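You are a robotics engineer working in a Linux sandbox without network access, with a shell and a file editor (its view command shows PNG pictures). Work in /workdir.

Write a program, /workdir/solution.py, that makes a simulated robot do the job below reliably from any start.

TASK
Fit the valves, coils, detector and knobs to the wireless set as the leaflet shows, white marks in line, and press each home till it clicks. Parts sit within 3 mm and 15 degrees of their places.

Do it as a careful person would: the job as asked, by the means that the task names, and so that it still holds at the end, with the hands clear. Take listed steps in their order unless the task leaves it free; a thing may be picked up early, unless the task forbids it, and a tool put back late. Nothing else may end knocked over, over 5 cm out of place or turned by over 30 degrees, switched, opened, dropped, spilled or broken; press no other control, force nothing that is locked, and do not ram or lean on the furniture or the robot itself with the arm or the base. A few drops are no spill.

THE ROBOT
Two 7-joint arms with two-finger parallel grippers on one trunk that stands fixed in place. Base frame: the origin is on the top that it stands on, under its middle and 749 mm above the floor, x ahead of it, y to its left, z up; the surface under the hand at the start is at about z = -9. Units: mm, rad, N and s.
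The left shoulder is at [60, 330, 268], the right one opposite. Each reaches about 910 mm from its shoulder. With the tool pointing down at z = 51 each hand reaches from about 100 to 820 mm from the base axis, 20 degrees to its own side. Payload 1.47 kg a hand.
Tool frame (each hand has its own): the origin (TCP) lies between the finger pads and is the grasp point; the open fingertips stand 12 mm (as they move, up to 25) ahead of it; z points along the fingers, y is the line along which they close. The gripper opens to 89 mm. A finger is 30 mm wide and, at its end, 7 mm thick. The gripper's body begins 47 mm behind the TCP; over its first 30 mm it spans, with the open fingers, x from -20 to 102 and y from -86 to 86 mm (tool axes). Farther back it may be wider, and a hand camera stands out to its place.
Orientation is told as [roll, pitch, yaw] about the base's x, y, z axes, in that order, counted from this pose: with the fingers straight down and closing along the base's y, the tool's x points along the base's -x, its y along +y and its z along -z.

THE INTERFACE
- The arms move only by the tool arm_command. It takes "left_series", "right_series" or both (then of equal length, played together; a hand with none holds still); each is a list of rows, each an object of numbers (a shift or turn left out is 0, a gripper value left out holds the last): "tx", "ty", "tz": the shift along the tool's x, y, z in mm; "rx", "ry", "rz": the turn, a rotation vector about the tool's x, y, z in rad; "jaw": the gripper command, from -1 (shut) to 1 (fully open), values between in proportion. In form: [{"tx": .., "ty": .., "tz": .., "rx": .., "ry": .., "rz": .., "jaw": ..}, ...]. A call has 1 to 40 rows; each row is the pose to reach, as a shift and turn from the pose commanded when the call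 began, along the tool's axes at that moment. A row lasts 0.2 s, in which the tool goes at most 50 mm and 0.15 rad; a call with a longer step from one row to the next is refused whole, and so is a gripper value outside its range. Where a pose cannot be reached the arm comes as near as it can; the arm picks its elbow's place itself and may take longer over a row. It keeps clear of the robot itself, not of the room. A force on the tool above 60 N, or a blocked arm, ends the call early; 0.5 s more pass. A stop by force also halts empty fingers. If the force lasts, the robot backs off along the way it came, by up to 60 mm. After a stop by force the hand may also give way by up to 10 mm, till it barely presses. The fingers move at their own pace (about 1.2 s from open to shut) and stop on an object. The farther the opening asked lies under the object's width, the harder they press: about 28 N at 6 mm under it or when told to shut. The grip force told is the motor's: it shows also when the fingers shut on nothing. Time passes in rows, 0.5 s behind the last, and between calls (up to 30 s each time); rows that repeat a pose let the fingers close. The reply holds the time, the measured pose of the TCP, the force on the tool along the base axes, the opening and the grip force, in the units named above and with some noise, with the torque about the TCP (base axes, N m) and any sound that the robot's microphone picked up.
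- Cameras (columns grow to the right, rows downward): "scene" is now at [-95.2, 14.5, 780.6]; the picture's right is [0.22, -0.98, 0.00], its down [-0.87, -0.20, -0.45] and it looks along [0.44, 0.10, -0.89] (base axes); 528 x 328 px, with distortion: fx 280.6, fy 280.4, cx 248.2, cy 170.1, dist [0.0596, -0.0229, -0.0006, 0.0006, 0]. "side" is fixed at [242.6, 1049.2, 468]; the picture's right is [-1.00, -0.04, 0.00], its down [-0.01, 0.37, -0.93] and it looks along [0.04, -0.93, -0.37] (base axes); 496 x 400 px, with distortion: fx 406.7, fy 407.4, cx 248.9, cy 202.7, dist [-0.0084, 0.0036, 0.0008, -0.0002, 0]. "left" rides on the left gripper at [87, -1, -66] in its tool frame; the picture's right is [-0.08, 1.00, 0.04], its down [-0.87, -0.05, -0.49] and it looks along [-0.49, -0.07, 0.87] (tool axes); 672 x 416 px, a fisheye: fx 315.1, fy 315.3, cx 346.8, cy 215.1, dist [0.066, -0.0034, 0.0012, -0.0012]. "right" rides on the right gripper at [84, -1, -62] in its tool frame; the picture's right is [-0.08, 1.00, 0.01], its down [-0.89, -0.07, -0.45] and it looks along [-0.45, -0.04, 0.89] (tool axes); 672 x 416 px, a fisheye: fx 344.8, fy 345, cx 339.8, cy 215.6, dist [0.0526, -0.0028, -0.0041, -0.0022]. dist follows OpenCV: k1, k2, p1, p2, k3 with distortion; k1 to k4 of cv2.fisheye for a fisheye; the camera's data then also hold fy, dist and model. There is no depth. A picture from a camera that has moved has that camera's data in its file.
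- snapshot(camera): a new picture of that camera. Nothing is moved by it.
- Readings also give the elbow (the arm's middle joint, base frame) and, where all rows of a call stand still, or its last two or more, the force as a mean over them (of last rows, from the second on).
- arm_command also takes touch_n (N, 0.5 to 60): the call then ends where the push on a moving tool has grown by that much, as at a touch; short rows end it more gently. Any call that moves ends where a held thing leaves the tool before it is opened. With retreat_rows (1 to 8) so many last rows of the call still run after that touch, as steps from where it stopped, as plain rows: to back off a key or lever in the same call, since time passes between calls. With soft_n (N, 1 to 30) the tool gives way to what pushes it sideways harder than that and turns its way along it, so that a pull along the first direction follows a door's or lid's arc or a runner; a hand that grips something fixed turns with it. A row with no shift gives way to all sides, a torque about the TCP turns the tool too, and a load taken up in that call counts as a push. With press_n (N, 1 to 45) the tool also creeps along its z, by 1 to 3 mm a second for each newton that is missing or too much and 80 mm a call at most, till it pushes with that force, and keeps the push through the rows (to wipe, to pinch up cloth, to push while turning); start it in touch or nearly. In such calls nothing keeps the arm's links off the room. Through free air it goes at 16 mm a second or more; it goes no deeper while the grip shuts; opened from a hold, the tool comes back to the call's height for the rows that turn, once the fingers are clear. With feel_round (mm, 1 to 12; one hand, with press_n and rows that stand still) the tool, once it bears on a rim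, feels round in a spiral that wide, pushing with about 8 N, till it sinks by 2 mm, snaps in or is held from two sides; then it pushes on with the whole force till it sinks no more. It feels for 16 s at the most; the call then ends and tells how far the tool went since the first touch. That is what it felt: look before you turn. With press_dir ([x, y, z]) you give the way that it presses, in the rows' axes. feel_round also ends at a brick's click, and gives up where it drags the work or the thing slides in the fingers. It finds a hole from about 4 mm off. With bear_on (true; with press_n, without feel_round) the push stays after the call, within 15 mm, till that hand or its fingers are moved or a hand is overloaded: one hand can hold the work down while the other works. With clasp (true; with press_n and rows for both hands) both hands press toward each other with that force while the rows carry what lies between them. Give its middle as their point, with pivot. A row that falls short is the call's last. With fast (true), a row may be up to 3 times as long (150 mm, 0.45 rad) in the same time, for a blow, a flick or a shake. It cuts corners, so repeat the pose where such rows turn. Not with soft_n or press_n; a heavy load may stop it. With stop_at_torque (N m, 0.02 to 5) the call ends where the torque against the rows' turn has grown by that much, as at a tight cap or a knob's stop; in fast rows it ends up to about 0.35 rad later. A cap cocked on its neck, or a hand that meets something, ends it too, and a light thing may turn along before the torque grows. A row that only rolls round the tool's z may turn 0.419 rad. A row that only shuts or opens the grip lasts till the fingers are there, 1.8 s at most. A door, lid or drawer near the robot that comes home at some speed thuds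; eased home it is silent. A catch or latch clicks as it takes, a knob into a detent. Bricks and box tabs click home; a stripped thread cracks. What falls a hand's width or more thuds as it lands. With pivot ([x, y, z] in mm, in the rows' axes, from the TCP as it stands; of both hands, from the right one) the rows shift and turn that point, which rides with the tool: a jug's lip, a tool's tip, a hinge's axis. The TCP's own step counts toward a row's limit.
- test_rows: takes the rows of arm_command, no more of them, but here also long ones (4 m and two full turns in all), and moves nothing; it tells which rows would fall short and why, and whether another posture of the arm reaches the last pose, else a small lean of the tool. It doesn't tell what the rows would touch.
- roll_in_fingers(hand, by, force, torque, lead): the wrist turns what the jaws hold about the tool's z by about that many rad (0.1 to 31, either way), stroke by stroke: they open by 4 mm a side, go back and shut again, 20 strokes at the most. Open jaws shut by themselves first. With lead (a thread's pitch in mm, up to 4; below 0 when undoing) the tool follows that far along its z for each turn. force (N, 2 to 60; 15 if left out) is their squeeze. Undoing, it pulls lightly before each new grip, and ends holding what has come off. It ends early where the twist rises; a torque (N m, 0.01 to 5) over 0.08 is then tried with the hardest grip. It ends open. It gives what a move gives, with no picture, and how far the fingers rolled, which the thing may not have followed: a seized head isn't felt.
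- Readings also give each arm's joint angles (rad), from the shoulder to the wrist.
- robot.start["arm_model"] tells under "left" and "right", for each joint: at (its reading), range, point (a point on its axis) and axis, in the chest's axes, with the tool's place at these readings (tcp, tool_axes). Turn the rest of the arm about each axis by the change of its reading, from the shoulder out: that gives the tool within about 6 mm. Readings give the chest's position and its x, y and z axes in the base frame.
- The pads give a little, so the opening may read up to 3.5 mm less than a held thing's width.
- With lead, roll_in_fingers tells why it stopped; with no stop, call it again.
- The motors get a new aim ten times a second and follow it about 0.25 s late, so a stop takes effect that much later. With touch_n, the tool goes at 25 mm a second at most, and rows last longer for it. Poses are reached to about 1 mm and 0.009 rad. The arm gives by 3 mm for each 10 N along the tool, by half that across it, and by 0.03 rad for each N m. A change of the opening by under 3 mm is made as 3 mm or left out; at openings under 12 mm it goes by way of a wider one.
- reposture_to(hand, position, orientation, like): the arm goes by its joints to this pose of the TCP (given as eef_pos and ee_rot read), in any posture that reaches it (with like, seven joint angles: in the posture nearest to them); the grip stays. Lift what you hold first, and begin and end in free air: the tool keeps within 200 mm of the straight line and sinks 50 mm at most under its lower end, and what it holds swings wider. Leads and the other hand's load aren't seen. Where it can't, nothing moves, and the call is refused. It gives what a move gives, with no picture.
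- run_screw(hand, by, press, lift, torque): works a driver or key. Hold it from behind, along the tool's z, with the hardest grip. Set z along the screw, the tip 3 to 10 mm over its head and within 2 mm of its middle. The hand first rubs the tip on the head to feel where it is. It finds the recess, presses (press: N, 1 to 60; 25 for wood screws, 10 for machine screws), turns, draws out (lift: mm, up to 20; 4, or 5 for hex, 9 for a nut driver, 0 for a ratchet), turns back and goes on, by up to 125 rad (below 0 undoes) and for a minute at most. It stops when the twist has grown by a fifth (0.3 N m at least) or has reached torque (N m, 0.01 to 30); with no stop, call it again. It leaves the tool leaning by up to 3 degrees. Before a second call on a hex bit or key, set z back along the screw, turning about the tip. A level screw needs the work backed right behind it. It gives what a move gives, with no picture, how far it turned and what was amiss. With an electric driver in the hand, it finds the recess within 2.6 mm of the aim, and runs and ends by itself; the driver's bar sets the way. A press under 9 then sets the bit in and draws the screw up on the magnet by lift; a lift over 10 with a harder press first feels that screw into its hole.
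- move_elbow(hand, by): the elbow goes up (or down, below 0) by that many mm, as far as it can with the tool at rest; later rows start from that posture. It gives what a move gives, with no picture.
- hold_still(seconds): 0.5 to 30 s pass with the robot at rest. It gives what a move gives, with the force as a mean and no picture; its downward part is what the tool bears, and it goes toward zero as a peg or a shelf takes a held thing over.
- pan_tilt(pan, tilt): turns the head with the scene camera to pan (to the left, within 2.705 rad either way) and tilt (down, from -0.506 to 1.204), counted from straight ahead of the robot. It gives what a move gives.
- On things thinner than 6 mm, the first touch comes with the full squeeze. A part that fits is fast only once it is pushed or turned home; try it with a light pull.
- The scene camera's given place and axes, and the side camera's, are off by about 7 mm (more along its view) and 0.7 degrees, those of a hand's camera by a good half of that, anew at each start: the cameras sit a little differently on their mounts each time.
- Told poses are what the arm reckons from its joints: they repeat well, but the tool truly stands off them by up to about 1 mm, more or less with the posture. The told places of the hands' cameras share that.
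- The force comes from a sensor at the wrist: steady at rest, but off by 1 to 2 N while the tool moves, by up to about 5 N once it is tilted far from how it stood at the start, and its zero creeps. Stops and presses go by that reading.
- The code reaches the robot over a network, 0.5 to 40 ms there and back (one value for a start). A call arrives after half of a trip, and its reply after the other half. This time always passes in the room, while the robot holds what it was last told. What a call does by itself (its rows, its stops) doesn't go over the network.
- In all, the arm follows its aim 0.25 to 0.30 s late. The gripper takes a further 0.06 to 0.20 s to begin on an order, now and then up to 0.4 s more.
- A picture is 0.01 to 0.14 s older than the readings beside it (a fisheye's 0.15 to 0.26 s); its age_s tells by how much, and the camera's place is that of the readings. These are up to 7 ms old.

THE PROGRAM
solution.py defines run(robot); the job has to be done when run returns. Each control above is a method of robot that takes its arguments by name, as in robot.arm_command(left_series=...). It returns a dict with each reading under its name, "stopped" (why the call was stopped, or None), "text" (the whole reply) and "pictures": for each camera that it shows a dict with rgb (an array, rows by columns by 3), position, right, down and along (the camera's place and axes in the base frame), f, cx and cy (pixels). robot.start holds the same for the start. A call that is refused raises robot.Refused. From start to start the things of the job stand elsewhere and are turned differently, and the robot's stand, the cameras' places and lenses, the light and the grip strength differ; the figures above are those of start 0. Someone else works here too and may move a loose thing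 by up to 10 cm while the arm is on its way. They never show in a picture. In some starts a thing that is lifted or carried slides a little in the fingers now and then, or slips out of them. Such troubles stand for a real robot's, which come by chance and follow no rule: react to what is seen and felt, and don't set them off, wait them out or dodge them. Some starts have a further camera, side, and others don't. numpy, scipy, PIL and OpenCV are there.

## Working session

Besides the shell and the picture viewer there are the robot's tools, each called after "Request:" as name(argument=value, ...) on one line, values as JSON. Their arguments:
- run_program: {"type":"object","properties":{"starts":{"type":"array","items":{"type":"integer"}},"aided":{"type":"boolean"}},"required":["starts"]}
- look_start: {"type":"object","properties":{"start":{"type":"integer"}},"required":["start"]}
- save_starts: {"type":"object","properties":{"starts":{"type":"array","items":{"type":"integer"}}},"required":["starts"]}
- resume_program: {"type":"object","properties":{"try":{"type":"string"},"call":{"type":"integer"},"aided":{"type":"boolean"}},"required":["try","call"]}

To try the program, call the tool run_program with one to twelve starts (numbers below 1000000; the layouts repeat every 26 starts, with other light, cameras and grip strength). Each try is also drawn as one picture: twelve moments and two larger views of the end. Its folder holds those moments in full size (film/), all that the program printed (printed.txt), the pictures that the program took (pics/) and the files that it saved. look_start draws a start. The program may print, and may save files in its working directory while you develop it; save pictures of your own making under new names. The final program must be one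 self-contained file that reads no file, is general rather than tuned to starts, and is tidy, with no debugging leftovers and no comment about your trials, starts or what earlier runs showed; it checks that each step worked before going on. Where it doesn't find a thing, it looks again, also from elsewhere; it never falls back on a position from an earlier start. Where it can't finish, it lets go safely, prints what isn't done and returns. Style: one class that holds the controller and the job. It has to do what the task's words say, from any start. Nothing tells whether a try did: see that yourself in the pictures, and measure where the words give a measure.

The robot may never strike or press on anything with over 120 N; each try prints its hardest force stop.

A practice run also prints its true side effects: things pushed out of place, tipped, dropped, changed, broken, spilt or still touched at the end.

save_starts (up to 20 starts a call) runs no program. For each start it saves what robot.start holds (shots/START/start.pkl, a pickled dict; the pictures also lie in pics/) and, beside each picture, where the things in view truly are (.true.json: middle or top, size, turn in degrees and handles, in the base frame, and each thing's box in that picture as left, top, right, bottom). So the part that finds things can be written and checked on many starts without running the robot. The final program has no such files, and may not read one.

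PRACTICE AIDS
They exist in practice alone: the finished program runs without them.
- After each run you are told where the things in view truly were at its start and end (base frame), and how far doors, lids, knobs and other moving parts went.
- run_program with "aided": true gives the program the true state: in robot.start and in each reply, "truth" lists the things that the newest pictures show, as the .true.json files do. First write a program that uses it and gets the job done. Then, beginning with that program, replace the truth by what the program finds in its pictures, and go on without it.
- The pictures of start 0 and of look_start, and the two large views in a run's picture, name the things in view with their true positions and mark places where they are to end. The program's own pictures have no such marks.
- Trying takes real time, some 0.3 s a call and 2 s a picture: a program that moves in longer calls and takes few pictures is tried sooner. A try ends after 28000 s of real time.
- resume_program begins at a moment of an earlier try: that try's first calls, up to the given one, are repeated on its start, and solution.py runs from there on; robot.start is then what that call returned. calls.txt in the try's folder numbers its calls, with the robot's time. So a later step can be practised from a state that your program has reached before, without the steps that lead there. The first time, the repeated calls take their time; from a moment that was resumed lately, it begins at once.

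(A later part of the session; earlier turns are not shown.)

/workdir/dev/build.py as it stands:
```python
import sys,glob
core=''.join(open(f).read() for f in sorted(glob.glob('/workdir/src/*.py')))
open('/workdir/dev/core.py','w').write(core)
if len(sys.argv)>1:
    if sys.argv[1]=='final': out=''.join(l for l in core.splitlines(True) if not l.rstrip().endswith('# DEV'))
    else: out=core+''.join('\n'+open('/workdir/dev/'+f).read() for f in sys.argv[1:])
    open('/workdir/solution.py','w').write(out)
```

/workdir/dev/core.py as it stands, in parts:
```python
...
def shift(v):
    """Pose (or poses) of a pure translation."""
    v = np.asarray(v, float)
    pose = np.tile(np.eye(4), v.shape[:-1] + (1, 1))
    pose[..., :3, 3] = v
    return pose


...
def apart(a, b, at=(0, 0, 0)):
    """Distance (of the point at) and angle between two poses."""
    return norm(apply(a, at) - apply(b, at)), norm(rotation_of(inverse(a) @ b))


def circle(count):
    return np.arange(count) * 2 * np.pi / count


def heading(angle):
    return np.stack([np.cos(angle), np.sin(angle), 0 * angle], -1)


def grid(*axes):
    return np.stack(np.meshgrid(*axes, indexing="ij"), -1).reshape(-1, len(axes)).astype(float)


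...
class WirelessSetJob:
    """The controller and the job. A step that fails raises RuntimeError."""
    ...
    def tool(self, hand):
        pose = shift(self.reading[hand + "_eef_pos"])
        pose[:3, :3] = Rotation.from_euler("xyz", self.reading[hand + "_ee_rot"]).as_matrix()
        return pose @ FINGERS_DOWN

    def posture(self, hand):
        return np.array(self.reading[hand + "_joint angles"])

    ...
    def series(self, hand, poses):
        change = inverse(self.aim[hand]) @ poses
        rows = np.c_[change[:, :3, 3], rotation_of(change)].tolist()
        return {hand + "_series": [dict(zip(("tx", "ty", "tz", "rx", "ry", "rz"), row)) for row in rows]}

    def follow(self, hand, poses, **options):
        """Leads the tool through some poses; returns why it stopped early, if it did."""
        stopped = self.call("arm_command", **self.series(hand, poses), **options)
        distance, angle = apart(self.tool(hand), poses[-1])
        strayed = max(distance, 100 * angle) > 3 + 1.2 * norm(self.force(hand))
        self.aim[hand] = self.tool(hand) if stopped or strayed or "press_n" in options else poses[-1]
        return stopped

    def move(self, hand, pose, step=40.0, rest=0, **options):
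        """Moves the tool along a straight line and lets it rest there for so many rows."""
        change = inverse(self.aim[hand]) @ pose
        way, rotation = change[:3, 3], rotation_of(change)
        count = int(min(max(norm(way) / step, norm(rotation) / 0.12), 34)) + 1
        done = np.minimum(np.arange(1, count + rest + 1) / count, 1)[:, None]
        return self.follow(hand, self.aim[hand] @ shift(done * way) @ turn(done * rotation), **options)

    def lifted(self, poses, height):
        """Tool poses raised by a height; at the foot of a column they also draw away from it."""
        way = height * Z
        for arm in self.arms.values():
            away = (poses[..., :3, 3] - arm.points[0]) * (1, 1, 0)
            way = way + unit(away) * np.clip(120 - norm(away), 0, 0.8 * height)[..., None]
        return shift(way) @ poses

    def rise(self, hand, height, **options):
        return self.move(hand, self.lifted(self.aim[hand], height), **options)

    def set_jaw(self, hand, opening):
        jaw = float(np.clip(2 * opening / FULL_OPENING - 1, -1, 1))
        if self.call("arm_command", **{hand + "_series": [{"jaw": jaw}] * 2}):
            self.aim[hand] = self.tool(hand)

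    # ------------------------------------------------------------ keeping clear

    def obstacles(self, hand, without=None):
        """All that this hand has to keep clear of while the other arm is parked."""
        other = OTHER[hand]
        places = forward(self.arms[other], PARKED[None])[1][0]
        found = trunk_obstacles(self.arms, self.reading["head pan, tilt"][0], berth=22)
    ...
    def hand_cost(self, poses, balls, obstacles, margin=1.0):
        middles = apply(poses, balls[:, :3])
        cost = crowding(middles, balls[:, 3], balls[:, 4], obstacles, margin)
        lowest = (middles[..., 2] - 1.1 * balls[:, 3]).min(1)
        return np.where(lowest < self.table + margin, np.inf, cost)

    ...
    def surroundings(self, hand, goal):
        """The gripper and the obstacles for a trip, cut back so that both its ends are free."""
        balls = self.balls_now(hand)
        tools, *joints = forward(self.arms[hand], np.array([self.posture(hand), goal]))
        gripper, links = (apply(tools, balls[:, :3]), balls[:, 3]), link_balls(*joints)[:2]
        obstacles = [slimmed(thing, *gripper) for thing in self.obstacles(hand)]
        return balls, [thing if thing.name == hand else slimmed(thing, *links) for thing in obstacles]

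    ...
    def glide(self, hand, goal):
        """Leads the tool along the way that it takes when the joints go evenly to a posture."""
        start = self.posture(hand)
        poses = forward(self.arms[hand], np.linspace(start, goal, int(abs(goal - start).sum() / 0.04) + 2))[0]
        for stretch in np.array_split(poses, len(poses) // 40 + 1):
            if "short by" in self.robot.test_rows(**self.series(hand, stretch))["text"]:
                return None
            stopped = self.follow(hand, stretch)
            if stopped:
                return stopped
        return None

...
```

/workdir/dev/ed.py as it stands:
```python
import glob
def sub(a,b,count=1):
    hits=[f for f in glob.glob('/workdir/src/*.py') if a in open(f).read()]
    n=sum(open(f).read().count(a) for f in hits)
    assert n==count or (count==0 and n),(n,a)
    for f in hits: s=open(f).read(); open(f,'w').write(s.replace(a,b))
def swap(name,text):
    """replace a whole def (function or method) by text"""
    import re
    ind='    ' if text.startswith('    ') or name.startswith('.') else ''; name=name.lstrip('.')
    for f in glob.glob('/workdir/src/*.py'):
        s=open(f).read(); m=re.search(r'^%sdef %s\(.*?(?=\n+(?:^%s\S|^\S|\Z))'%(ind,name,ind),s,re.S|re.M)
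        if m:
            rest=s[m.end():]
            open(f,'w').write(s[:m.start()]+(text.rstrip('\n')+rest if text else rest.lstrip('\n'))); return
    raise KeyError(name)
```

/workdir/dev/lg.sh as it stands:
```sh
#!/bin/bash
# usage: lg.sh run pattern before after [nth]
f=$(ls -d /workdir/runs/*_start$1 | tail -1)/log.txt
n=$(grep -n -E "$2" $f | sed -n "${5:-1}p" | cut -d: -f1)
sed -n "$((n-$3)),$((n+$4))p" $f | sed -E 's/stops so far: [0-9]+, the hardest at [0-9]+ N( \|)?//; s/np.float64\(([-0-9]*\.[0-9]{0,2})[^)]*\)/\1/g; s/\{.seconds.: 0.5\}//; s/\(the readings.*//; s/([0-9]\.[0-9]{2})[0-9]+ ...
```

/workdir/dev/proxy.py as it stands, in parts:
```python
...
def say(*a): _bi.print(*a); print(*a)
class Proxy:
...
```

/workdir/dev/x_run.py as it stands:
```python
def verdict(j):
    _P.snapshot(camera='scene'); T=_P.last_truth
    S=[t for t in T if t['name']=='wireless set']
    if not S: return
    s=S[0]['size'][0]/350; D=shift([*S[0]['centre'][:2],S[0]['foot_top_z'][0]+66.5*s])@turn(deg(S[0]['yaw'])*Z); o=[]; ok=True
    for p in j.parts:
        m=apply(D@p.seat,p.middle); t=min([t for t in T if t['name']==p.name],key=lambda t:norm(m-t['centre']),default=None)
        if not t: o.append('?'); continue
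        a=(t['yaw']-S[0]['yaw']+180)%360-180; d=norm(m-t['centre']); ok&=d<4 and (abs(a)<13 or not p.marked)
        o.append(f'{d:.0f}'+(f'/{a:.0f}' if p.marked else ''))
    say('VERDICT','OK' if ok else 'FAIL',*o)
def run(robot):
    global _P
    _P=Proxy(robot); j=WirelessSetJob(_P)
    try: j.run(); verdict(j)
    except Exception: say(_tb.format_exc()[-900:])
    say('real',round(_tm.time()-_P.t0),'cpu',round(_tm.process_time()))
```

```bash
cd /workdir/dev; cat > tmp.py <<'E'
from ed import *
swap(".rise",'''    def rise(self, hand, height, **options):
        """Lifts the tool; where the arm cannot go straight up, it first steps aside."""
        goal = self.lifted(self.aim[hand], height)
        stopped = self.move(hand, goal, **options)
        if stopped or apart(self.tool(hand), goal)[0] < 8:
            return stopped
        around = self.surroundings(hand, self.posture(hand))
        for length, angle in grid((15, 35, 60), circle(12)):
            way = shift(length * heading(angle)) @ [shift(0.3 * length * Z) @ self.aim[hand], goal]
            if np.isfinite(self.hand_cost(way, *around, -2)).all() and self.can_follow(hand, way):
                say("aside", length, round(np.degrees(angle)))  # DEV
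                return any(self.move(hand, pose, step=6, touch_n=5) for pose in way)
        return None
''')
sub('''    def follow(self, hand, poses, **options):
''','''    def can_follow(self, hand, poses):
        return "short by" not in self.robot.test_rows(**self.series(hand, poses))["text"]

    def follow(self, hand, poses, **options):
''')
sub('''            if "short by" in self.robot.test_rows(**self.series(hand, stretch))["text"]:
''','''            if not self.can_follow(hand, stretch):
''')
E
python3 tmp.py; sed -n 185,190p ../runs/034_start461/calls.txt; cat proxy.py; cat > x_res.py <<'E'
def run(robot):
    global _P
    _P=Proxy(robot); j=WirelessSetJob(_P)
    try:
        j.table=-3; say(j.tool('left')[:3,3])
        say(j.rise('left',55,step=12),j.tool('left')[:3,3])
        say(j.rise('left',200),j.tool('left')[:3,3])
    except Exception: say(_tb.format_exc()[-900:])
E
python3 build.py proxy.py x_res.py
```

```text
185 291.1 s arm_command
186 293.3 s arm_command
187 295.2 s arm_command
188 296.1 s arm_command
189 297.1 s hold_still
190 297.2 s snapshot
import pickle as _pk, time as _tm, sys as _sys, builtins as _bi, traceback as _tb
np.set_printoptions(precision=2,suppress=True,linewidth=200)
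_log=open('log.txt','w')
def print(*a): _bi.print(*a,file=_log,flush=True)
def say(*a): _bi.print(*a); print(*a)
class Proxy:
    def __init__(s,r,verbose=True):
        s._r=r; s.start=r.start; s.Refused=r.Refused; s._f=open('calls.pk','wb'); s.n=0; s.v=verbose; s.truth={}; s._put('start',{},r.start); s._cpu=_tm.process_time(); s.t0=_tm.time()
    def _put(s,n,kw,r):
        if isinstance(r,dict):
            if r.get('pictures'): s.last_truth=r.get('truth') or []
            for t in r.get('truth') or []:
                k=t['name']
                if k=='tuning knob' and k in s.truth and np.linalg.norm(np.subtract(s.truth[k]['centre'],t['centre']))>25: k+='2'
                s.truth[k]=t
            r=dict(r); r['pictures']={c:dict(p,rgb=cv2.imencode('.png',p['rgb'])[1]) for c,p in r.get('pictures',{}).items()}
        _pk.dump((n,kw,r),s._f); s._f.flush()
    def __getattr__(s,n):
        def f(**kw):
            cpu=_tm.process_time()-s._cpu; s.n+=1; assert s.n<1800 and _tm.process_time()<600,'too long'
            names=[x.name for x in _tb.extract_stack()]; names=names[len(names)-names[::-1].index('run'):]
            who='/'.join([x for x in names if x not in('call','f','picture')][-3:])
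            try: r=getattr(s._r,n)(**kw)
            except s.Refused as e:
                s._put(n,kw,str(e)); print(f'  #{s.n} {who} REFUSED {e}'); s._cpu=_tm.process_time(); raise
            s._put(n,kw,r)
            h=kw.get('hand') or ('left' if 'left_series' in kw else 'right' if 'right_series' in kw else s.__dict__.get('h','left')); s.h=h
            o={k:v for k,v in kw.items() if not k.endswith('series') and k not in('hand','position','orientation','like','press_dir')}
            if n=='test_rows':
                if 'short' in r['text']: print(f'  #{s.n} {who}',r['text'][:300])
            elif n=='snapshot': print(f'  #{s.n} {who} snap {kw["camera"]}'+(f' cpu {cpu:.1f}' if cpu>.5 else ''))
            elif s.v:
                ex=[l for l in r['text'].splitlines() if not l.startswith(('left_','right_','time_s','chest','head pan','left joints','right joints'))]
                print(f"  #{s.n} {who} {h[0]} t{r['time_s']} p{r[h+'_eef_pos']} F{r[h+'_contact_force']} w{r[h+'_gripper_width']} g{r[h+'_gripper_force']} {o or ''} {' | '.join(ex)[:300]}"+(f' cpu {cpu:.1f}' if cpu>.5 else ''))
            s._cpu=_tm.process_time()
            return r
        return f
_dump=open('dump.pk','wb')
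def dump(tag,view,part,*a): _pk.dump((tag,_P.n,view.hand,view.tool,view.camera,part.name,*a),_dump); _dump.flush()
def keep(job,part):
    st={k:v for k,v in job.__dict__.items() if k in('aim','mount','told_mount','table','scale','deck','top','mishaps','furniture')}
    st['reading']={k:v for k,v in job.reading.items() if k not in('pictures','truth')}
    st['parts']=[dict(pose=p.pose,fitted=p.fitted,moves=p.moves,misses=p.misses) for p in job.parts]
    _pk.dump(('keep',_P.n,[p is part for p in job.parts].index(True),st),_dump); _dump.flush()
def off(part,pose):
    T=[t for k,t in _P.truth.items() if k.startswith(part.name)]
    if not T: return ''
    m=apply(pose,part.middle); t=min(T,key=lambda t:norm(m-t['centre']))
    return f"OFF {m-t['centre']} yaw {(np.degrees(np.arctan2(pose[1,0],pose[0,0]))-t['yaw']+180)%360-180:.1f} tilt {t.get('tilt')}"
```

Request:
resume_program(try="034_start461", call=187, aided=true)

```text
start 461: the program ran to its end; ended at 302 s after 7 calls; force stops 0; side effects: wireless knob c is still touched; picture: runs/035_start461/film.png
truly, at the start (base frame, mm): wireless set middle [223.0, -38.0, 35.0], turned -104.0 degrees; green valve middle [456.0, -65.0, 12.0], turned -17.0 degrees; red valve middle [424.0, -263.0, 17.0], turned 37.0 degrees; blue valve middle [172.0, -399.0, 12.0], turned 93.0 degrees; yellow valve middle [564.0, -209.0, 12.0], turned -45.0 degrees; orange coil middle [421.0, 198.0, 5.0], turned -16.0 degrees; purple coil middle [415.0, 52.0, 5.0], turned -111.0 degrees; crystal detector middle [83.0, 221.0, 5.0], turned -5.0 degrees; tuning knob middle [410.0, 335.0, 8.0], turned -176.0 degrees; small knob middle [148.0, 304.0, 8.0], turned 73.0 degrees; tuning knob middle [303.0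, 348.0, 8.0], turned 72.0 degrees; coil block middle [309.0, 235.0, 6.0], turned -53.0 degrees; valve block middle [348.0, -315.0, 2.0], turned -76.0 degrees; leaflet middle [597.0, 59.0, 130.0], turned -81.0 degrees
truly, at the end (base frame, mm): wireless set middle [223.0, -38.0, 35.0], turned -104.0 degrees; green valve middle [456.0, -65.0, 12.0], turned -17.0 degrees; red valve middle [424.0, -263.0, 17.0], turned 37.0 degrees; blue valve middle [172.0, -399.0, 12.0], turned 93.0 degrees; yellow valve middle [564.0, -209.0, 12.0], turned -45.0 degrees; orange coil middle [421.0, 198.0, 5.0], turned -16.0 degrees; purple coil middle [415.0, 52.0, 5.0], turned -111.0 degrees; crystal detector middle [83.0, 221.0, 5.0], turned -5.0 degrees; tuning knob middle [185.0, -42.0, 71.0], turned -103.0 degrees; small knob middle [180.0, 299.0, 263.0], turned 72.0 degrees; tuning knob middle [160.0, -147.0, 71.0], turned -102.0 degrees; coil block middle [309.0, 235.0, 6.0], turned -53.0 degrees
[157.4 297.6  29. ]
aside 15.0 0
False [189.7 292.1  83.8]
None [190.  292.2 283.7]
```

```bash
cd /workdir; cp src/* bak/s4/; cd dev; python3 build.py proxy.py x_run.py
```

```text
(no output)
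```

Request:
run_program(starts=[448,450,461,464,465,466,467,468,469,470,471,472], aided=true)

```text
start 448: the program ran to its end; ended at 1612 s after 992 calls; force stops 0; side effects: none; picture: runs/036_start448/film.png
truly, at the start (base frame, mm): wireless set middle [231.0, -103.0, 34.0], turned 94.0 degrees; green valve middle [444.0, -12.0, 8.0], turned 81.0 degrees; red valve middle [468.0, -273.0, 8.0], turned -63.0 degrees; blue valve middle [481.0, -370.0, 8.0], turned 155.0 degrees; yellow valve middle [450.0, -151.0, 8.0], turned 97.0 degrees; orange coil middle [256.0, 367.0, -1.0], turned -148.0 degrees; purple coil middle [127.0, 234.0, 0.0], turned -65.0 degrees; crystal detector middle [232.0, 172.0, 0.0], turned -145.0 degrees; tuning knob middle [553.0, 312.0, 3.0], turned 122.0 degrees; small knob middle [211.0, 120.0, 3.0], turned 172.0 degrees; tuning knob middle [375.0, 281.0, 3.0], turned 51.0 degrees; leaflet middle [644.0, 6.0, 116.0], turned -95.0 degrees; coil block middle [346.0, 161.0, 1.0], turned -91.0 degrees; valve block middle [357.0, -388.0, -3.0], turned -86.0 degrees
truly, at the end (base frame, mm): wireless set middle [231.0, -103.0, 34.0], turned 94.0 degrees; green valve middle [181.0, -34.0, 105.0], turned 92.0 degrees; red valve middle [189.0, -165.0, 105.0], turned 94.0 degrees; blue valve middle [176.0, 31.0, 105.0], turned 93.0 degrees; yellow valve middle [185.0, -100.0, 105.0], turned 93.0 degrees; orange coil middle [193.0, -238.0, 106.0], turned -87.0 degrees; purple coil middle [278.0, -233.0, 100.0], turned -86.0 degrees; crystal detector middle [273.0, -160.0, 86.0], turned 95.0 degrees; tuning knob middle [270.0, -86.0, 75.0], turned 93.0 degrees; small knob middle [267.0, -25.0,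 75.0], turned -165.0 degrees; tuning knob middle [263.0, 37.0, 75.0], turned 93.0 degrees
PRESS small knob False 26 -8.4
drag crystal detector [ -2. 100.   0.] [-0.23  0.07 -0.97]
rake crystal detector [-1. 70.  0.] [ 0.06 -0.06 -1.  ]
drag crystal detector [191. 109.   0.] [-0.    0.19 -0.98]
drag purple coil [214.  51.   0.] [-0.07  0.6  -0.79]
TROUBLE purple coil the set had to be measured anew
TROUBLE orange coil the left arm finds no way to its goal
TROUBLE orange coil the left arm finds no way to its goal
TROUBLE orange coil the left arm finds no way to its goal
TROUBLE yellow valve it slipped out of the fingers
TROUBLE green valve it slipped out of the fingers
VERDICT OK 1/-1 2/-1 2 1 2 2 1/0 1/-1 2/-2 1/-1
real 1985 cpu 286

start 450: the program ran to its end; ended at 1165 s after 778 calls; force stops 0; side effects: none; picture: runs/036_start450/film.png
truly, at the start (base frame, mm): wireless set middle [280.0, 203.0, 39.0], turned 87.0 degrees; green valve middle [267.0, -206.0, 13.0], turned -104.0 degrees; red valve middle [406.0, -41.0, 13.0], turned 7.0 degrees; blue valve middle [261.0, -116.0, 46.0], turned -108.0 degrees; yellow valve middle [87.0, -6.0, 13.0], turned -174.0 degrees; orange coil middle [188.0, 607.0, 4.0], turned 101.0 degrees; purple coil middle [138.0, 487.0, 4.0], turned 87.0 degrees; crystal detector middle [332.0, 570.0, 5.0], turned -91.0 degrees; tuning knob middle [402.0, 678.0, 8.0], turned 66.0 degrees; small knob middle [430.0, 349.0, 8.0], turned -23.0 degrees; tuning knob middle [410.0, 542.0, 8.0], turned 80.0 degrees; leaflet middle [581.0, 170.0, 131.0], turned -93.0 degrees; valve block middle [305.0, -88.0, 1.0], turned -100.0 degrees
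truly, at the end (base frame, mm): wireless set middle [280.0, 203.0, 39.0], turned 87.0 degrees; green valve middle [238.0, 277.0, 110.0], turned 85.0 degrees; red valve middle [231.0, 146.0, 110.0], turned 87.0 degrees; blue valve middle [242.0, 342.0, 110.0], turned 86.0 degrees; yellow valve middle [235.0, 212.0, 109.0], turned 87.0 degrees; orange coil middle [227.0, 74.0, 110.0], turned -93.0 degrees; purple coil middle [311.0, 70.0, 104.0], turned 87.0 degrees; crystal detector middle [315.0, 142.0, 91.0], turned -93.0 degrees; tuning knob middle [327.0, 338.0, 79.0], turned 86.0 degrees; small knob middle [324.0, 277.0, 79.0], turned -29.0 degrees; tuning knob middle [321.0, 216.0, 79.0], turned 86.0 degrees
TROUBLE purple coil it slipped out of the fingers
drag yellow valve [  20. -149.    0.] [-0.51 -0.16 -0.85]
VERDICT OK 1/-1 1/-1 1 2 1 1 1/0 1/0 1/-2 2/-1
real 1608 cpu 220

start 461: the program ran to its end; ended at 1155 s after 729 calls; force stops 0; side effects: none; picture: runs/036_start461/film.png
truly, at the start (base frame, mm): wireless set middle [223.0, -38.0, 35.0], turned -104.0 degrees; green valve middle [456.0, -65.0, 12.0], turned -17.0 degrees; red valve middle [424.0, -263.0, 17.0], turned 37.0 degrees; blue valve middle [172.0, -399.0, 12.0], turned 93.0 degrees; yellow valve middle [564.0, -209.0, 12.0], turned -45.0 degrees; orange coil middle [421.0, 198.0, 5.0], turned -16.0 degrees; purple coil middle [415.0, 52.0, 5.0], turned -111.0 degrees; crystal detector middle [83.0, 221.0, 5.0], turned -5.0 degrees; tuning knob middle [410.0, 335.0, 8.0], turned -176.0 degrees; small knob middle [148.0, 304.0, 8.0], turned 73.0 degrees; tuning knob middle [303.0, 348.0, 8.0], turned 72.0 degrees; coil block middle [309.0, 235.0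, 6.0], turned -53.0 degrees; valve block middle [348.0, -315.0, 2.0], turned -76.0 degrees; leaflet middle [597.0, 59.0, 130.0], turned -81.0 degrees
truly, at the end (base frame, mm): wireless set middle [223.0, -38.0, 35.0], turned -104.0 degrees; green valve middle [248.0, -109.0, 98.0], turned -104.0 degrees; red valve middle [275.0, 3.0, 98.0], turned -102.0 degrees; blue valve middle [234.0, -165.0, 98.0], turned -104.0 degrees; yellow valve middle [262.0, -53.0, 98.0], turned -103.0 degrees; orange coil middle [290.0, 66.0, 99.0], turned -103.0 degrees; purple coil middle [218.0, 83.0, 93.0], turned -103.0 degrees; crystal detector middle [203.0, 21.0, 81.0], turned -103.0 degrees; tuning knob middle [186.0, -42.0, 71.0], turned -103.0 degrees; small knob middle [173.0, -95.0, 71.0], turned 65.0 degrees; tuning knob middle [160.0, -147.0, 71.0], turned -102.0 degrees
aside 15.0 0
drag crystal detector [168. 142.   0.] [-0.35  0.57 -0.75]
VERDICT OK 0/1 1/2 1 0 1 2 1/2 1/1 1/0 1/0
real 1533 cpu 190

start 464: the program ran to its end; ended at 1224 s after 817 calls; force stops 0; side effects: none; picture: runs/036_start464/film.png
truly, at the start (base frame, mm): wireless set middle [276.0, -97.0, 38.0], turned -94.0 degrees; green valve middle [432.0, -402.0, 12.0], turned -37.0 degrees; red valve middle [437.0, -274.0, 12.0], turned -59.0 degrees; blue valve middle [39.0, -431.0, 12.0], turned 119.0 degrees; yellow valve middle [276.0, -523.0, 12.0], turned -46.0 degrees; orange coil middle [478.0, 268.0, 3.0], turned -99.0 degrees; purple coil middle [112.0, -123.0, 3.0], turned -90.0 degrees; crystal detector middle [424.0, 365.0, 4.0], turned 107.0 degrees; tuning knob middle [102.0, 114.0, 7.0], turned 140.0 degrees; small knob middle [349.0,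 293.0, 7.0], turned 100.0 degrees; tuning knob middle [180.0, 211.0, 7.0], turned 177.0 degrees; leaflet middle [612.0, -68.0, 136.0], turned -95.0 degrees; valve block middle [284.0, -391.0, 0.0], turned -93.0 degrees; coil block middle [325.0, 153.0, 5.0], turned -93.0 degrees
truly, at the end (base frame, mm): wireless set middle [276.0, -97.0, 38.0], turned -94.0 degrees; green valve middle [317.0, -172.0, 110.0], turned -94.0 degrees; red valve middle [326.0, -40.0, 110.0], turned -95.0 degrees; blue valve middle [313.0, -238.0, 110.0], turned -95.0 degrees; yellow valve middle [322.0, -106.0, 110.0], turned -94.0 degrees; orange coil middle [331.0, 33.0, 110.0], turned -93.0 degrees; purple coil middle [246.0, 39.0, 104.0], turned -94.0 degrees; crystal detector middle [241.0, -35.0, 91.0], turned -94.0 degrees; tuning knob middle [226.0, -232.0, 79.0], turned -93.0 degrees; small knob middle [230.0, -171.0, 79.0], turned 101.0 degrees; tuning knob middle [234.0, -109.0, 79.0], turned -94.0 degrees
PRESS tuning knob False 39 -4.5
PRESS small knob False 32 -5.1
drag blue valve [99. 12.  0.] [-0.19  0.62 -0.76]
VERDICT OK 1/0 0/1 1 2 2 1 1/-1 1/0 1/0 1/-1
real 1637 cpu 196

start 465: the program ran to its end; ended at 1220 s after 762 calls; force stops 0; side effects: none; picture: runs/036_start465/film.png
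truly, at the start (base frame, mm): 
truly, at the end (base frame, mm): wireless set middle [324.0, -45.0, 35.0], turned -91.0 degrees; green valve middle [366.0, -112.0, 100.0], turned -92.0 degrees; red valve middle [368.0, 9.0, 100.0], turned -92.0 degrees; blue valve middle [364.0, -171.0, 100.0], turned -92.0 degrees; yellow valve middle [367.0, -51.0, 100.0], turned -90.0 degrees; orange coil middle [369.0, 76.0, 101.0], turned -91.0 degrees; purple coil middle [291.0, 77.0, 95.0], turned -91.0 degrees; crystal detector middle [290.0, 10.0, 83.0], turned 89.0 degrees; tuning knob middle [287.0, -58.0, 72.0], turned -91.0 degrees; small knob middle [287.0, -114.0, 72.0], turned -128.0 degrees; tuning knob middle [286.0, -171.0, 72.0], turned -91.0 degrees
drag orange coil [61. 79.  0.] [-0.11 -0.12 -0.99]
VERDICT OK 0/0 1/0 1 1 1 1 1/-1 1/1 1/-1 1/-1
real 1596 cpu 194

start 466: the program ran to its end; ended at 1341 s after 867 calls; force stops 0; side effects: none; picture: runs/036_start466/film.png
truly, at the start (base frame, mm): wireless set middle [231.0, -51.0, 38.0], turned 78.0 degrees; green valve middle [390.0, -237.0, 14.0], turned -82.0 degrees; red valve middle [402.0, -149.0, 14.0], turned -64.0 degrees; blue valve middle [333.0, -333.0, 14.0], turned -48.0 degrees; yellow valve middle [340.0, -493.0, 15.0], turned -153.0 degrees; orange coil middle [214.0, 437.0, 7.0], turned -26.0 degrees; purple coil middle [397.0, -39.0, 7.0], turned 140.0 degrees; crystal detector middle [464.0, 99.0, 7.0], turned -177.0 degrees; tuning knob middle [428.0, 340.0, 10.0], turned 10.0 degrees; small knob middle [65.0, 236.0, 10.0], turned 44.0 degrees; tuning knob middle [282.0, 364.0, 10.0], turned -49.0 degrees; coil block middle [351.0, 192.0, 8.0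], turned -102.0 degrees; leaflet middle [603.0, -83.0, 130.0], turned -101.0 degrees; valve block middle [203.0, -347.0, 4.0], turned 89.0 degrees
truly, at the end (base frame, mm): wireless set middle [231.0, -51.0, 38.0], turned 78.0 degrees; green valve middle [204.0, 22.0, 103.0], turned 77.0 degrees; red valve middle [178.0, -95.0, 103.0], turned 77.0 degrees; blue valve middle [215.0, 81.0, 104.0], turned 83.0 degrees; yellow valve middle [191.0, -36.0, 103.0], turned 77.0 degrees; orange coil middle [164.0, -160.0, 104.0], turned -103.0 degrees; purple coil middle [240.0, -176.0, 98.0], turned -102.0 degrees; crystal detector middle [254.0, -111.0, 86.0], turned -102.0 degrees; tuning knob middle [270.0, -45.0, 75.0], turned 80.0 degrees; small knob middle [281.0, 10.0, 75.0], turned 35.0 degrees; tuning knob middle [293.0, 64.0, 75.0], turned 76.0 degrees
PRESS tuning knob False 23 8.4
TROUBLE tuning knob it did not find its way in
PRESS tuning knob False 23 8.0
TROUBLE tuning knob it did not find its way in
VERDICT OK 1/2 0/-2 1 1 1 2 1/-1 1/-1 1/-1 2/5
real 1721 cpu 215

start 467: the program ran to its end; ended at 1219 s after 818 calls; force stops 0; side effects: none; picture: runs/036_start467/film.png
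truly, at the start (base frame, mm): wireless set middle [349.0, 70.0, 40.0], turned 90.0 degrees; green valve middle [160.0, -190.0, 15.0], turned -138.0 degrees; red valve middle [428.0, -379.0, 15.0], turned 179.0 degrees; blue valve middle [125.0, -58.0, 15.0], turned -130.0 degrees; yellow valve middle [235.0, -366.0, 15.0], turned -70.0 degrees; orange coil middle [509.0, 367.0, 6.0], turned 125.0 degrees; purple coil middle [195.0, 120.0, 6.0], turned 88.0 degrees; crystal detector middle [200.0, 295.0, 6.0], turned -152.0 degrees; tuning knob middle [386.0, 526.0, 10.0], turned -71.0 degrees; small knob middle [473.0, 189.0, 10.0], turned 22.0 degrees; tuning knob middle [368.0, 437.0, 10.0], turned -92.0 degrees; coil block middle [361.0, 320.0, 39.0], turned -91.0 degrees; leaflet middle [610.0, 0.0, 127.0], turned -89.0 degrees; valve block middle [327.0, -224.0, 3.0], turned -91.0 degrees
truly, at the end (base frame, mm): wireless set middle [349.0, 70.0, 40.0], turned 90.0 degrees; green valve middle [304.0, 141.0, 110.0], turned 91.0 degrees; red valve middle [305.0, 12.0, 110.0], turned 89.0 degrees; blue valve middle [304.0, 204.0, 110.0], turned 91.0 degrees; yellow valve middle [304.0, 76.0, 110.0], turned 90.0 degrees; orange coil middle [304.0, -59.0, 110.0], turned 91.0 degrees; purple coil middle [387.0, -59.0, 104.0], turned 90.0 degrees; crystal detector middle [387.0, 13.0, 91.0], turned 90.0 degrees; tuning knob middle [389.0, 85.0, 80.0], turned 90.0 degrees; small knob middle [388.0, 145.0, 80.0], turned 23.0 degrees; tuning knob middle [388.0, 205.0, 80.0], turned 91.0 degrees
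VERDICT OK 1/0 1/1 1 2 1 1 2/-1 1/0 1/1 1/1
real 1602 cpu 215

start 468: the program ran to its end; ended at 1088 s after 710 calls; force stops 0; side effects: none; picture: runs/036_start468/film.png
truly, at the start (base frame, mm): wireless set middle [314.0, 73.0, 33.0], turned -101.0 degrees; green valve middle [152.0, 80.0, 8.0], turned 49.0 degrees; red valve middle [87.0, -190.0, 8.0], turned 82.0 degrees; blue valve middle [146.0, -60.0, 8.0], turned -43.0 degrees; yellow valve middle [450.0, -44.0, 8.0], turned -52.0 degrees; orange coil middle [398.0, 390.0, 0.0], turned -49.0 degrees; purple coil middle [223.0, 428.0, 0.0], turned -3.0 degrees; crystal detector middle [611.0, 448.0, 0.0], turned 75.0 degrees; tuning knob middle [603.0, 256.0, 3.0], turned -5.0 degrees; small knob middle [148.0, 255.0, 3.0], turned 75.0 degrees; tuning knob middle [509.0, 388.0, 3.0], turned 139.0 degrees; leaflet middle [607.0, 17.0, 114.0], turned -102.0 degrees; coil block middle [387.0, 308.0, 1.0], turned -105.0 degrees; valve block middle [277.0, -207.0, -3.0], turned -104.0 degrees
truly, at the end (base frame, mm): wireless set middle [314.0, 73.0, 33.0], turned -101.0 degrees; green valve middle [345.0, -3.0, 101.0], turned -102.0 degrees; red valve middle [368.0, 120.0, 101.0], turned -100.0 degrees; blue valve middle [334.0, -65.0, 101.0], turned -101.0 degrees; yellow valve middle [356.0, 59.0, 101.0], turned -101.0 degrees; orange coil middle [381.0, 189.0, 102.0], turned -101.0 degrees; purple coil middle [301.0, 204.0, 96.0], turned -100.0 degrees; crystal detector middle [288.0, 135.0, 83.0], turned -100.0 degrees; tuning knob middle [252.0, -50.0, 72.0], turned -100.0 degrees; small knob middle [263.0, 8.0, 72.0], turned 66.0 degrees; tuning knob middle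 [273.0, 66.0, 72.0], turned -99.0 degrees
VERDICT OK 1/2 1/1 1 2 2 2 1/1 1/0 1/-1 1/0
real 1508 cpu 198

start 469: the program ran to its end; ended at 1176 s after 774 calls; force stops 0; side effects: none; picture: runs/036_start469/film.png
truly, at the start (base frame, mm): wireless set middle [314.0, 96.0, 39.0], turned -80.0 degrees; green valve middle [550.0, -213.0, 13.0], turned 117.0 degrees; red valve middle [397.0, -318.0, 13.0], turned 145.0 degrees; blue valve middle [279.0, -244.0, 20.0], turned 151.0 degrees; yellow valve middle [211.0, -148.0, 14.0], turned -129.0 degrees; orange coil middle [399.0, 381.0, 5.0], turned -43.0 degrees; purple coil middle [475.0, 446.0, 5.0], turned -162.0 degrees; crystal detector middle [254.0, 486.0, 5.0], turned 84.0 degrees; tuning knob middle [58.0, 202.0, 8.0], turned -75.0 degrees; small knob middle [90.0, 475.0, 8.0], turned 89.0 degrees; tuning knob middle [323.0, 491.0, 8.0], turned -157.0 degrees; leaflet middle [574.0, 144.0, 127.0], turned -85.0 degrees; valve block middle [358.0, -190.0, 2.0], turned -81.0 degrees
truly, at the end (base frame, mm): wireless set middle [315.0, 96.0, 39.0], turned -80.0 degrees; green valve middle [371.0, 36.0, 107.0], turned -80.0 degrees; red valve middle [348.0, 161.0, 107.0], turned -81.0 degrees; blue valve middle [382.0, -26.0, 107.0], turned -80.0 degrees; yellow valve middle [360.0, 98.0, 107.0], turned -80.0 degrees; orange coil middle [336.0, 230.0, 108.0], turned -80.0 degrees; purple coil middle [255.0, 215.0, 102.0], turned -79.0 degrees; crystal detector middle [268.0, 146.0, 89.0], turned -80.0 degrees; tuning knob middle [279.0, 75.0, 78.0], turned -78.0 degrees; small knob middle [290.0, 17.0, 78.0], turned -74.0 degrees; tuning knob middle [300.0, -41.0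, 78.0], turned -81.0 degrees
VERDICT OK 1/2 1/-1 1 2 2 2 2/-1 1/0 1/0 1/0
real 1589 cpu 201

start 470: the program ran to its end; ended at 1055 s after 720 calls; force stops 0; side effects: none; picture: runs/036_start470/film.png
truly, at the start (base frame, mm): wireless set middle [296.0, 174.0, 37.0], turned -80.0 degrees; green valve middle [456.0, 135.0, 14.0], turned -75.0 degrees; red valve middle [111.0, -62.0, 14.0], turned 164.0 degrees; blue valve middle [183.0, -194.0, 14.0], turned 159.0 degrees; yellow valve middle [513.0, -147.0, 14.0], turned 19.0 degrees; orange coil middle [400.0, 385.0, 6.0], turned -158.0 degrees; purple coil middle [434.0, 560.0, 6.0], turned 111.0 degrees; crystal detector middle [207.0, 601.0, 6.0], turned -169.0 degrees; tuning knob middle [94.0, 494.0, 9.0], turned -108.0 degrees; small knob middle [151.0, 194.0, 9.0], turned -4.0 degrees; tuning knob middle [281.0, 514.0, 9.0], turned 51.0 degrees; leaflet middle [581.0, 243.0, 137.0], turned -78.0 degrees; valve block middle [358.0, -139.0, 3.0], turned -65.0 degrees
truly, at the end (base frame, mm): wireless set middle [296.0, 174.0, 37.0], turned -80.0 degrees; green valve middle [349.0, 117.0, 101.0], turned -81.0 degrees; red valve middle [328.0, 234.0, 101.0], turned -80.0 degrees; blue valve middle [359.0, 59.0, 101.0], turned -80.0 degrees; yellow valve middle [338.0, 176.0, 101.0], turned -80.0 degrees; orange coil middle [317.0, 299.0, 102.0], turned -80.0 degrees; purple coil middle [241.0, 285.0, 96.0], turned -80.0 degrees; crystal detector middle [253.0, 221.0, 85.0], turned -80.0 degrees; tuning knob middle [282.0, 45.0, 74.0], turned -78.0 degrees; small knob middle [272.0, 100.0, 74.0], turned 10.0 degrees; tuning knob middle [263.0, 154.0, 74.0], turned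 -80.0 degrees
TROUBLE tuning knob it slipped out of the fingers
drag orange coil [-40. 216.   0.] [ 0. -0. -1.]
VERDICT OK 1/0 0/2 0 1 1 1 0/0 1/0 0/-1 0/0
real 1472 cpu 188

start 471: the program ran to its end; ended at 1168 s after 724 calls; force stops 0; side effects: none; picture: runs/036_start471/film.png
truly, at the start (base frame, mm): wireless set middle [296.0, -15.0, 39.0], turned -80.0 degrees; green valve middle [545.0, -219.0, 16.0], turned -87.0 degrees; red valve middle [231.0, -334.0, 16.0], turned 146.0 degrees; blue valve middle [432.0, -443.0, 16.0], turned -126.0 degrees; yellow valve middle [497.0, -287.0, 16.0], turned 94.0 degrees; orange coil middle [421.0, 207.0, 8.0], turned 161.0 degrees; purple coil middle [422.0, 415.0, 8.0], turned -87.0 degrees; crystal detector middle [426.0, 59.0, 8.0], turned 78.0 degrees; tuning knob middle [62.0, 84.0, 11.0], turned 99.0 degrees; small knob middle [341.0, 334.0, 11.0], turned -127.0 degrees; tuning knob middle [226.0, 351.0, 11.0], turned 177.0 degrees; coil block middle [294.0, 235.0, 38.0], turned 98.0 degrees; valve block middle [359.0, -309.0, 6.0], turned -76.0 degrees; leaflet middle [617.0, 54.0, 127.0], turned -77.0 degrees
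truly, at the end (base frame, mm): wireless set middle [296.0, -15.0, 39.0], turned -80.0 degrees; green valve middle [348.0, -72.0, 103.0], turned -81.0 degrees; red valve middle [328.0, 44.0, 103.0], turned -82.0 degrees; blue valve middle [516.0, -388.0, 39.0], turned -60.0 degrees; yellow valve middle [338.0, -14.0, 103.0], turned -81.0 degrees; orange coil middle [317.0, 109.0, 104.0], turned -80.0 degrees; purple coil middle [242.0, 96.0, 98.0], turned 100.0 degrees; crystal detector middle [253.0, 32.0, 86.0], turned 100.0 degrees; tuning knob middle [281.0, -143.0, 76.0], turned -86.0 degrees; small knob middle [272.0, -88.0, 76.0], turned 156.0 degrees; tuning knob middle [263.0, -34.0, 76.0], turned -80.0 degrees
TROUBLE tuning knob it is no longer where it was
TROUBLE crystal detector the left arm finds no way to its goal
lay flat crystal detector [ 0.  0. -1.] 3.5146246123312253
TROUBLE purple coil the left arm stopped in row 32 (left hand): the held thing left the tool; the commanded po
TROUBLE blue valve the left arm finds no way to its goal
NOT FITTED blue valve
VERDICT FAIL 1/0 1/-6 1 1 1 1 1/-2 1/-1 1/-1 310/20
real 1616 cpu 280

start 472: the program ran to its end; ended at 1640 s after 955 calls; force stops 0; side effects: none; picture: runs/036_start472/film.png
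truly, at the start (base frame, mm): 
truly, at the end (base frame, mm): wireless set middle [297.0, 207.0, 41.0], turned -80.0 degrees; green valve middle [352.0, 148.0, 107.0], turned -80.0 degrees; red valve middle [330.0, 269.0, 107.0], turned -78.0 degrees; blue valve middle [363.0, 87.0, 107.0], turned -80.0 degrees; yellow valve middle [341.0, 209.0, 107.0], turned -80.0 degrees; orange coil middle [318.0, 336.0, 108.0], turned -80.0 degrees; purple coil middle [240.0, 322.0, 102.0], turned -80.0 degrees; crystal detector middle [252.0, 255.0, 90.0], turned 100.0 degrees; tuning knob middle [263.0, 186.0, 79.0], turned -80.0 degrees; small knob middle [273.0, 130.0, 79.0], turned 80.0 degrees; tuning knob middle [283.0, 73.0, 79.0], turned -82.0 degrees
PRESS tuning knob False 25 7.1
TROUBLE tuning knob it did not find its way in
PRESS tuning knob False 25 7.2
TROUBLE tuning knob it did not find its way in
PRESS tuning knob False 26 7.0
TROUBLE tuning knob it did not find its way in
TROUBLE crystal detector it slipped out of the fingers
drag crystal detector [29. -9. -0.] [-0. -0. -1.]
PRESS crystal detector False 9 -6.4
PRESS crystal detector False 0 -8.3
TROUBLE crystal detector it does not click
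TROUBLE crystal detector it is no longer where it was
TROUBLE purple coil the left arm stopped (left hand): the held thing left the tool; the commanded pose is now 
drag purple coil [83. 56.  0.] [ 0.  0. -1.]
VERDICT OK 1/0 1/-2 1 1 1 1 0/2 0/0 0/0 1/0
real 2262 cpu 487
```

```bash
cd /workdir/dev; ./lg.sh 471 "TROUBLE blue" 22 30 | cut -c1-200
```

```text
  #708 spot/look_at/look snap right
  #709 travel/<genexpr>/swing r t1111.5 p[510.3, -426.0, 161.8] F[-0.9, -0.5, 0.0] w43.6 g0.1  
  #710 spot/look_at/look r t1112.5 p[510.3, -425.9, 161.8] F[-0.9, -0.2, -0.2] w43.6 g0.1  
  #711 spot/look_at/look snap right
spot blue valve [(0.53, 1, 1.0), (0.44, 1, 1.0), (0.15, 33, 0.05)]
located OFF [0.81 0.21 0.56] yaw 61.3 tilt 0
mark 146.0 0.0
  #712 travel/<genexpr>/swing r t1120.7 p[108.6, -720.4, 402.3] F[-1.1, -0.8, -0.1] w43.6 g0.1   cpu 5.2
  #713 <genexpr>/swing/swing l t1123.3 p[582.0, 634.0, 444.0] F[0.4, -0.2, -0.4] w43.6 g0.0  
  #714 travel/<genexpr>/swing l t1125.0 p[774.9, 48.8, 472.2] F[0.1, -0.7, -0.6] w43.6 g0.0  
  #715 travel/<genexpr>/swing l t1126.5 p[494.0, -345.4, 200.0] F[0.5, -0.1, -0.3] w43.6 g0.1  
  #716 travel/move/follow l t1128.6 p[497.6, -345.2, 120.6] F[0.5, 0.2, -0.5] w43.6 g0.0  
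  #717 read_mark/look_at/look l t1129.6 p[497.5, -345.1, 120.4] F[0.5, 0.0, -0.5] w43.6 g0.0  
  #718 read_mark/look_at/look snap left
confirm 0.72 (0.64, 0.04)
  both 0.78 (0.31, 0.00) low -0.00 [-0. -0.  1.] OFF [0.62 0.78 0.55] yaw 58.9 tilt 0
mark 302.0 0.25
PLAN blue valve right True 0.5 (0, 0.0) [ 516.61 -387.22    0.19] [ 357.72 -130.03   63.71]
  #719 next_step/take/set_jaw r t1133.3 p[107.3, -720.4, 401.9] F[-1.2, -0.8, -0.3] w43.6 g0.1   cpu 1.9
  #720 rise/move/follow l t1134.3 p[497.9, -345.1, 200.6] F[0.5, -0.2, -0.8] w43.6 g0.0  
  #721 <genexpr>/swing/swing l t1135.8 p[709.3, 13.3, 418.1] F[0.6, 0.1, -0.5] w43.6 g0.1  
  #722 travel/<genexpr>/swing l t1137.2 p[633.7, 374.8, 580.1] F[0.6, -0.3, -1.1] w43.6 g0.1  
TROUBLE blue valve the left arm finds no way to its goal
The job is not done: the left arm is stuck.
  #723 rise/move/follow l t1168.2 p[633.8, 374.3, 639.9] F[0.6, -0.4, -0.7] w43.6 g0.1   cpu 47.6
The blue valve is not fitted: the left arm finds no way to its goal.
NOT FITTED blue valve
  #724 verdict snap scene
VERDICT FAIL 1/0 1/-6 1 1 1 1 1/-2 1/-1 1/-1 310/20
real 1616 cpu 280
```

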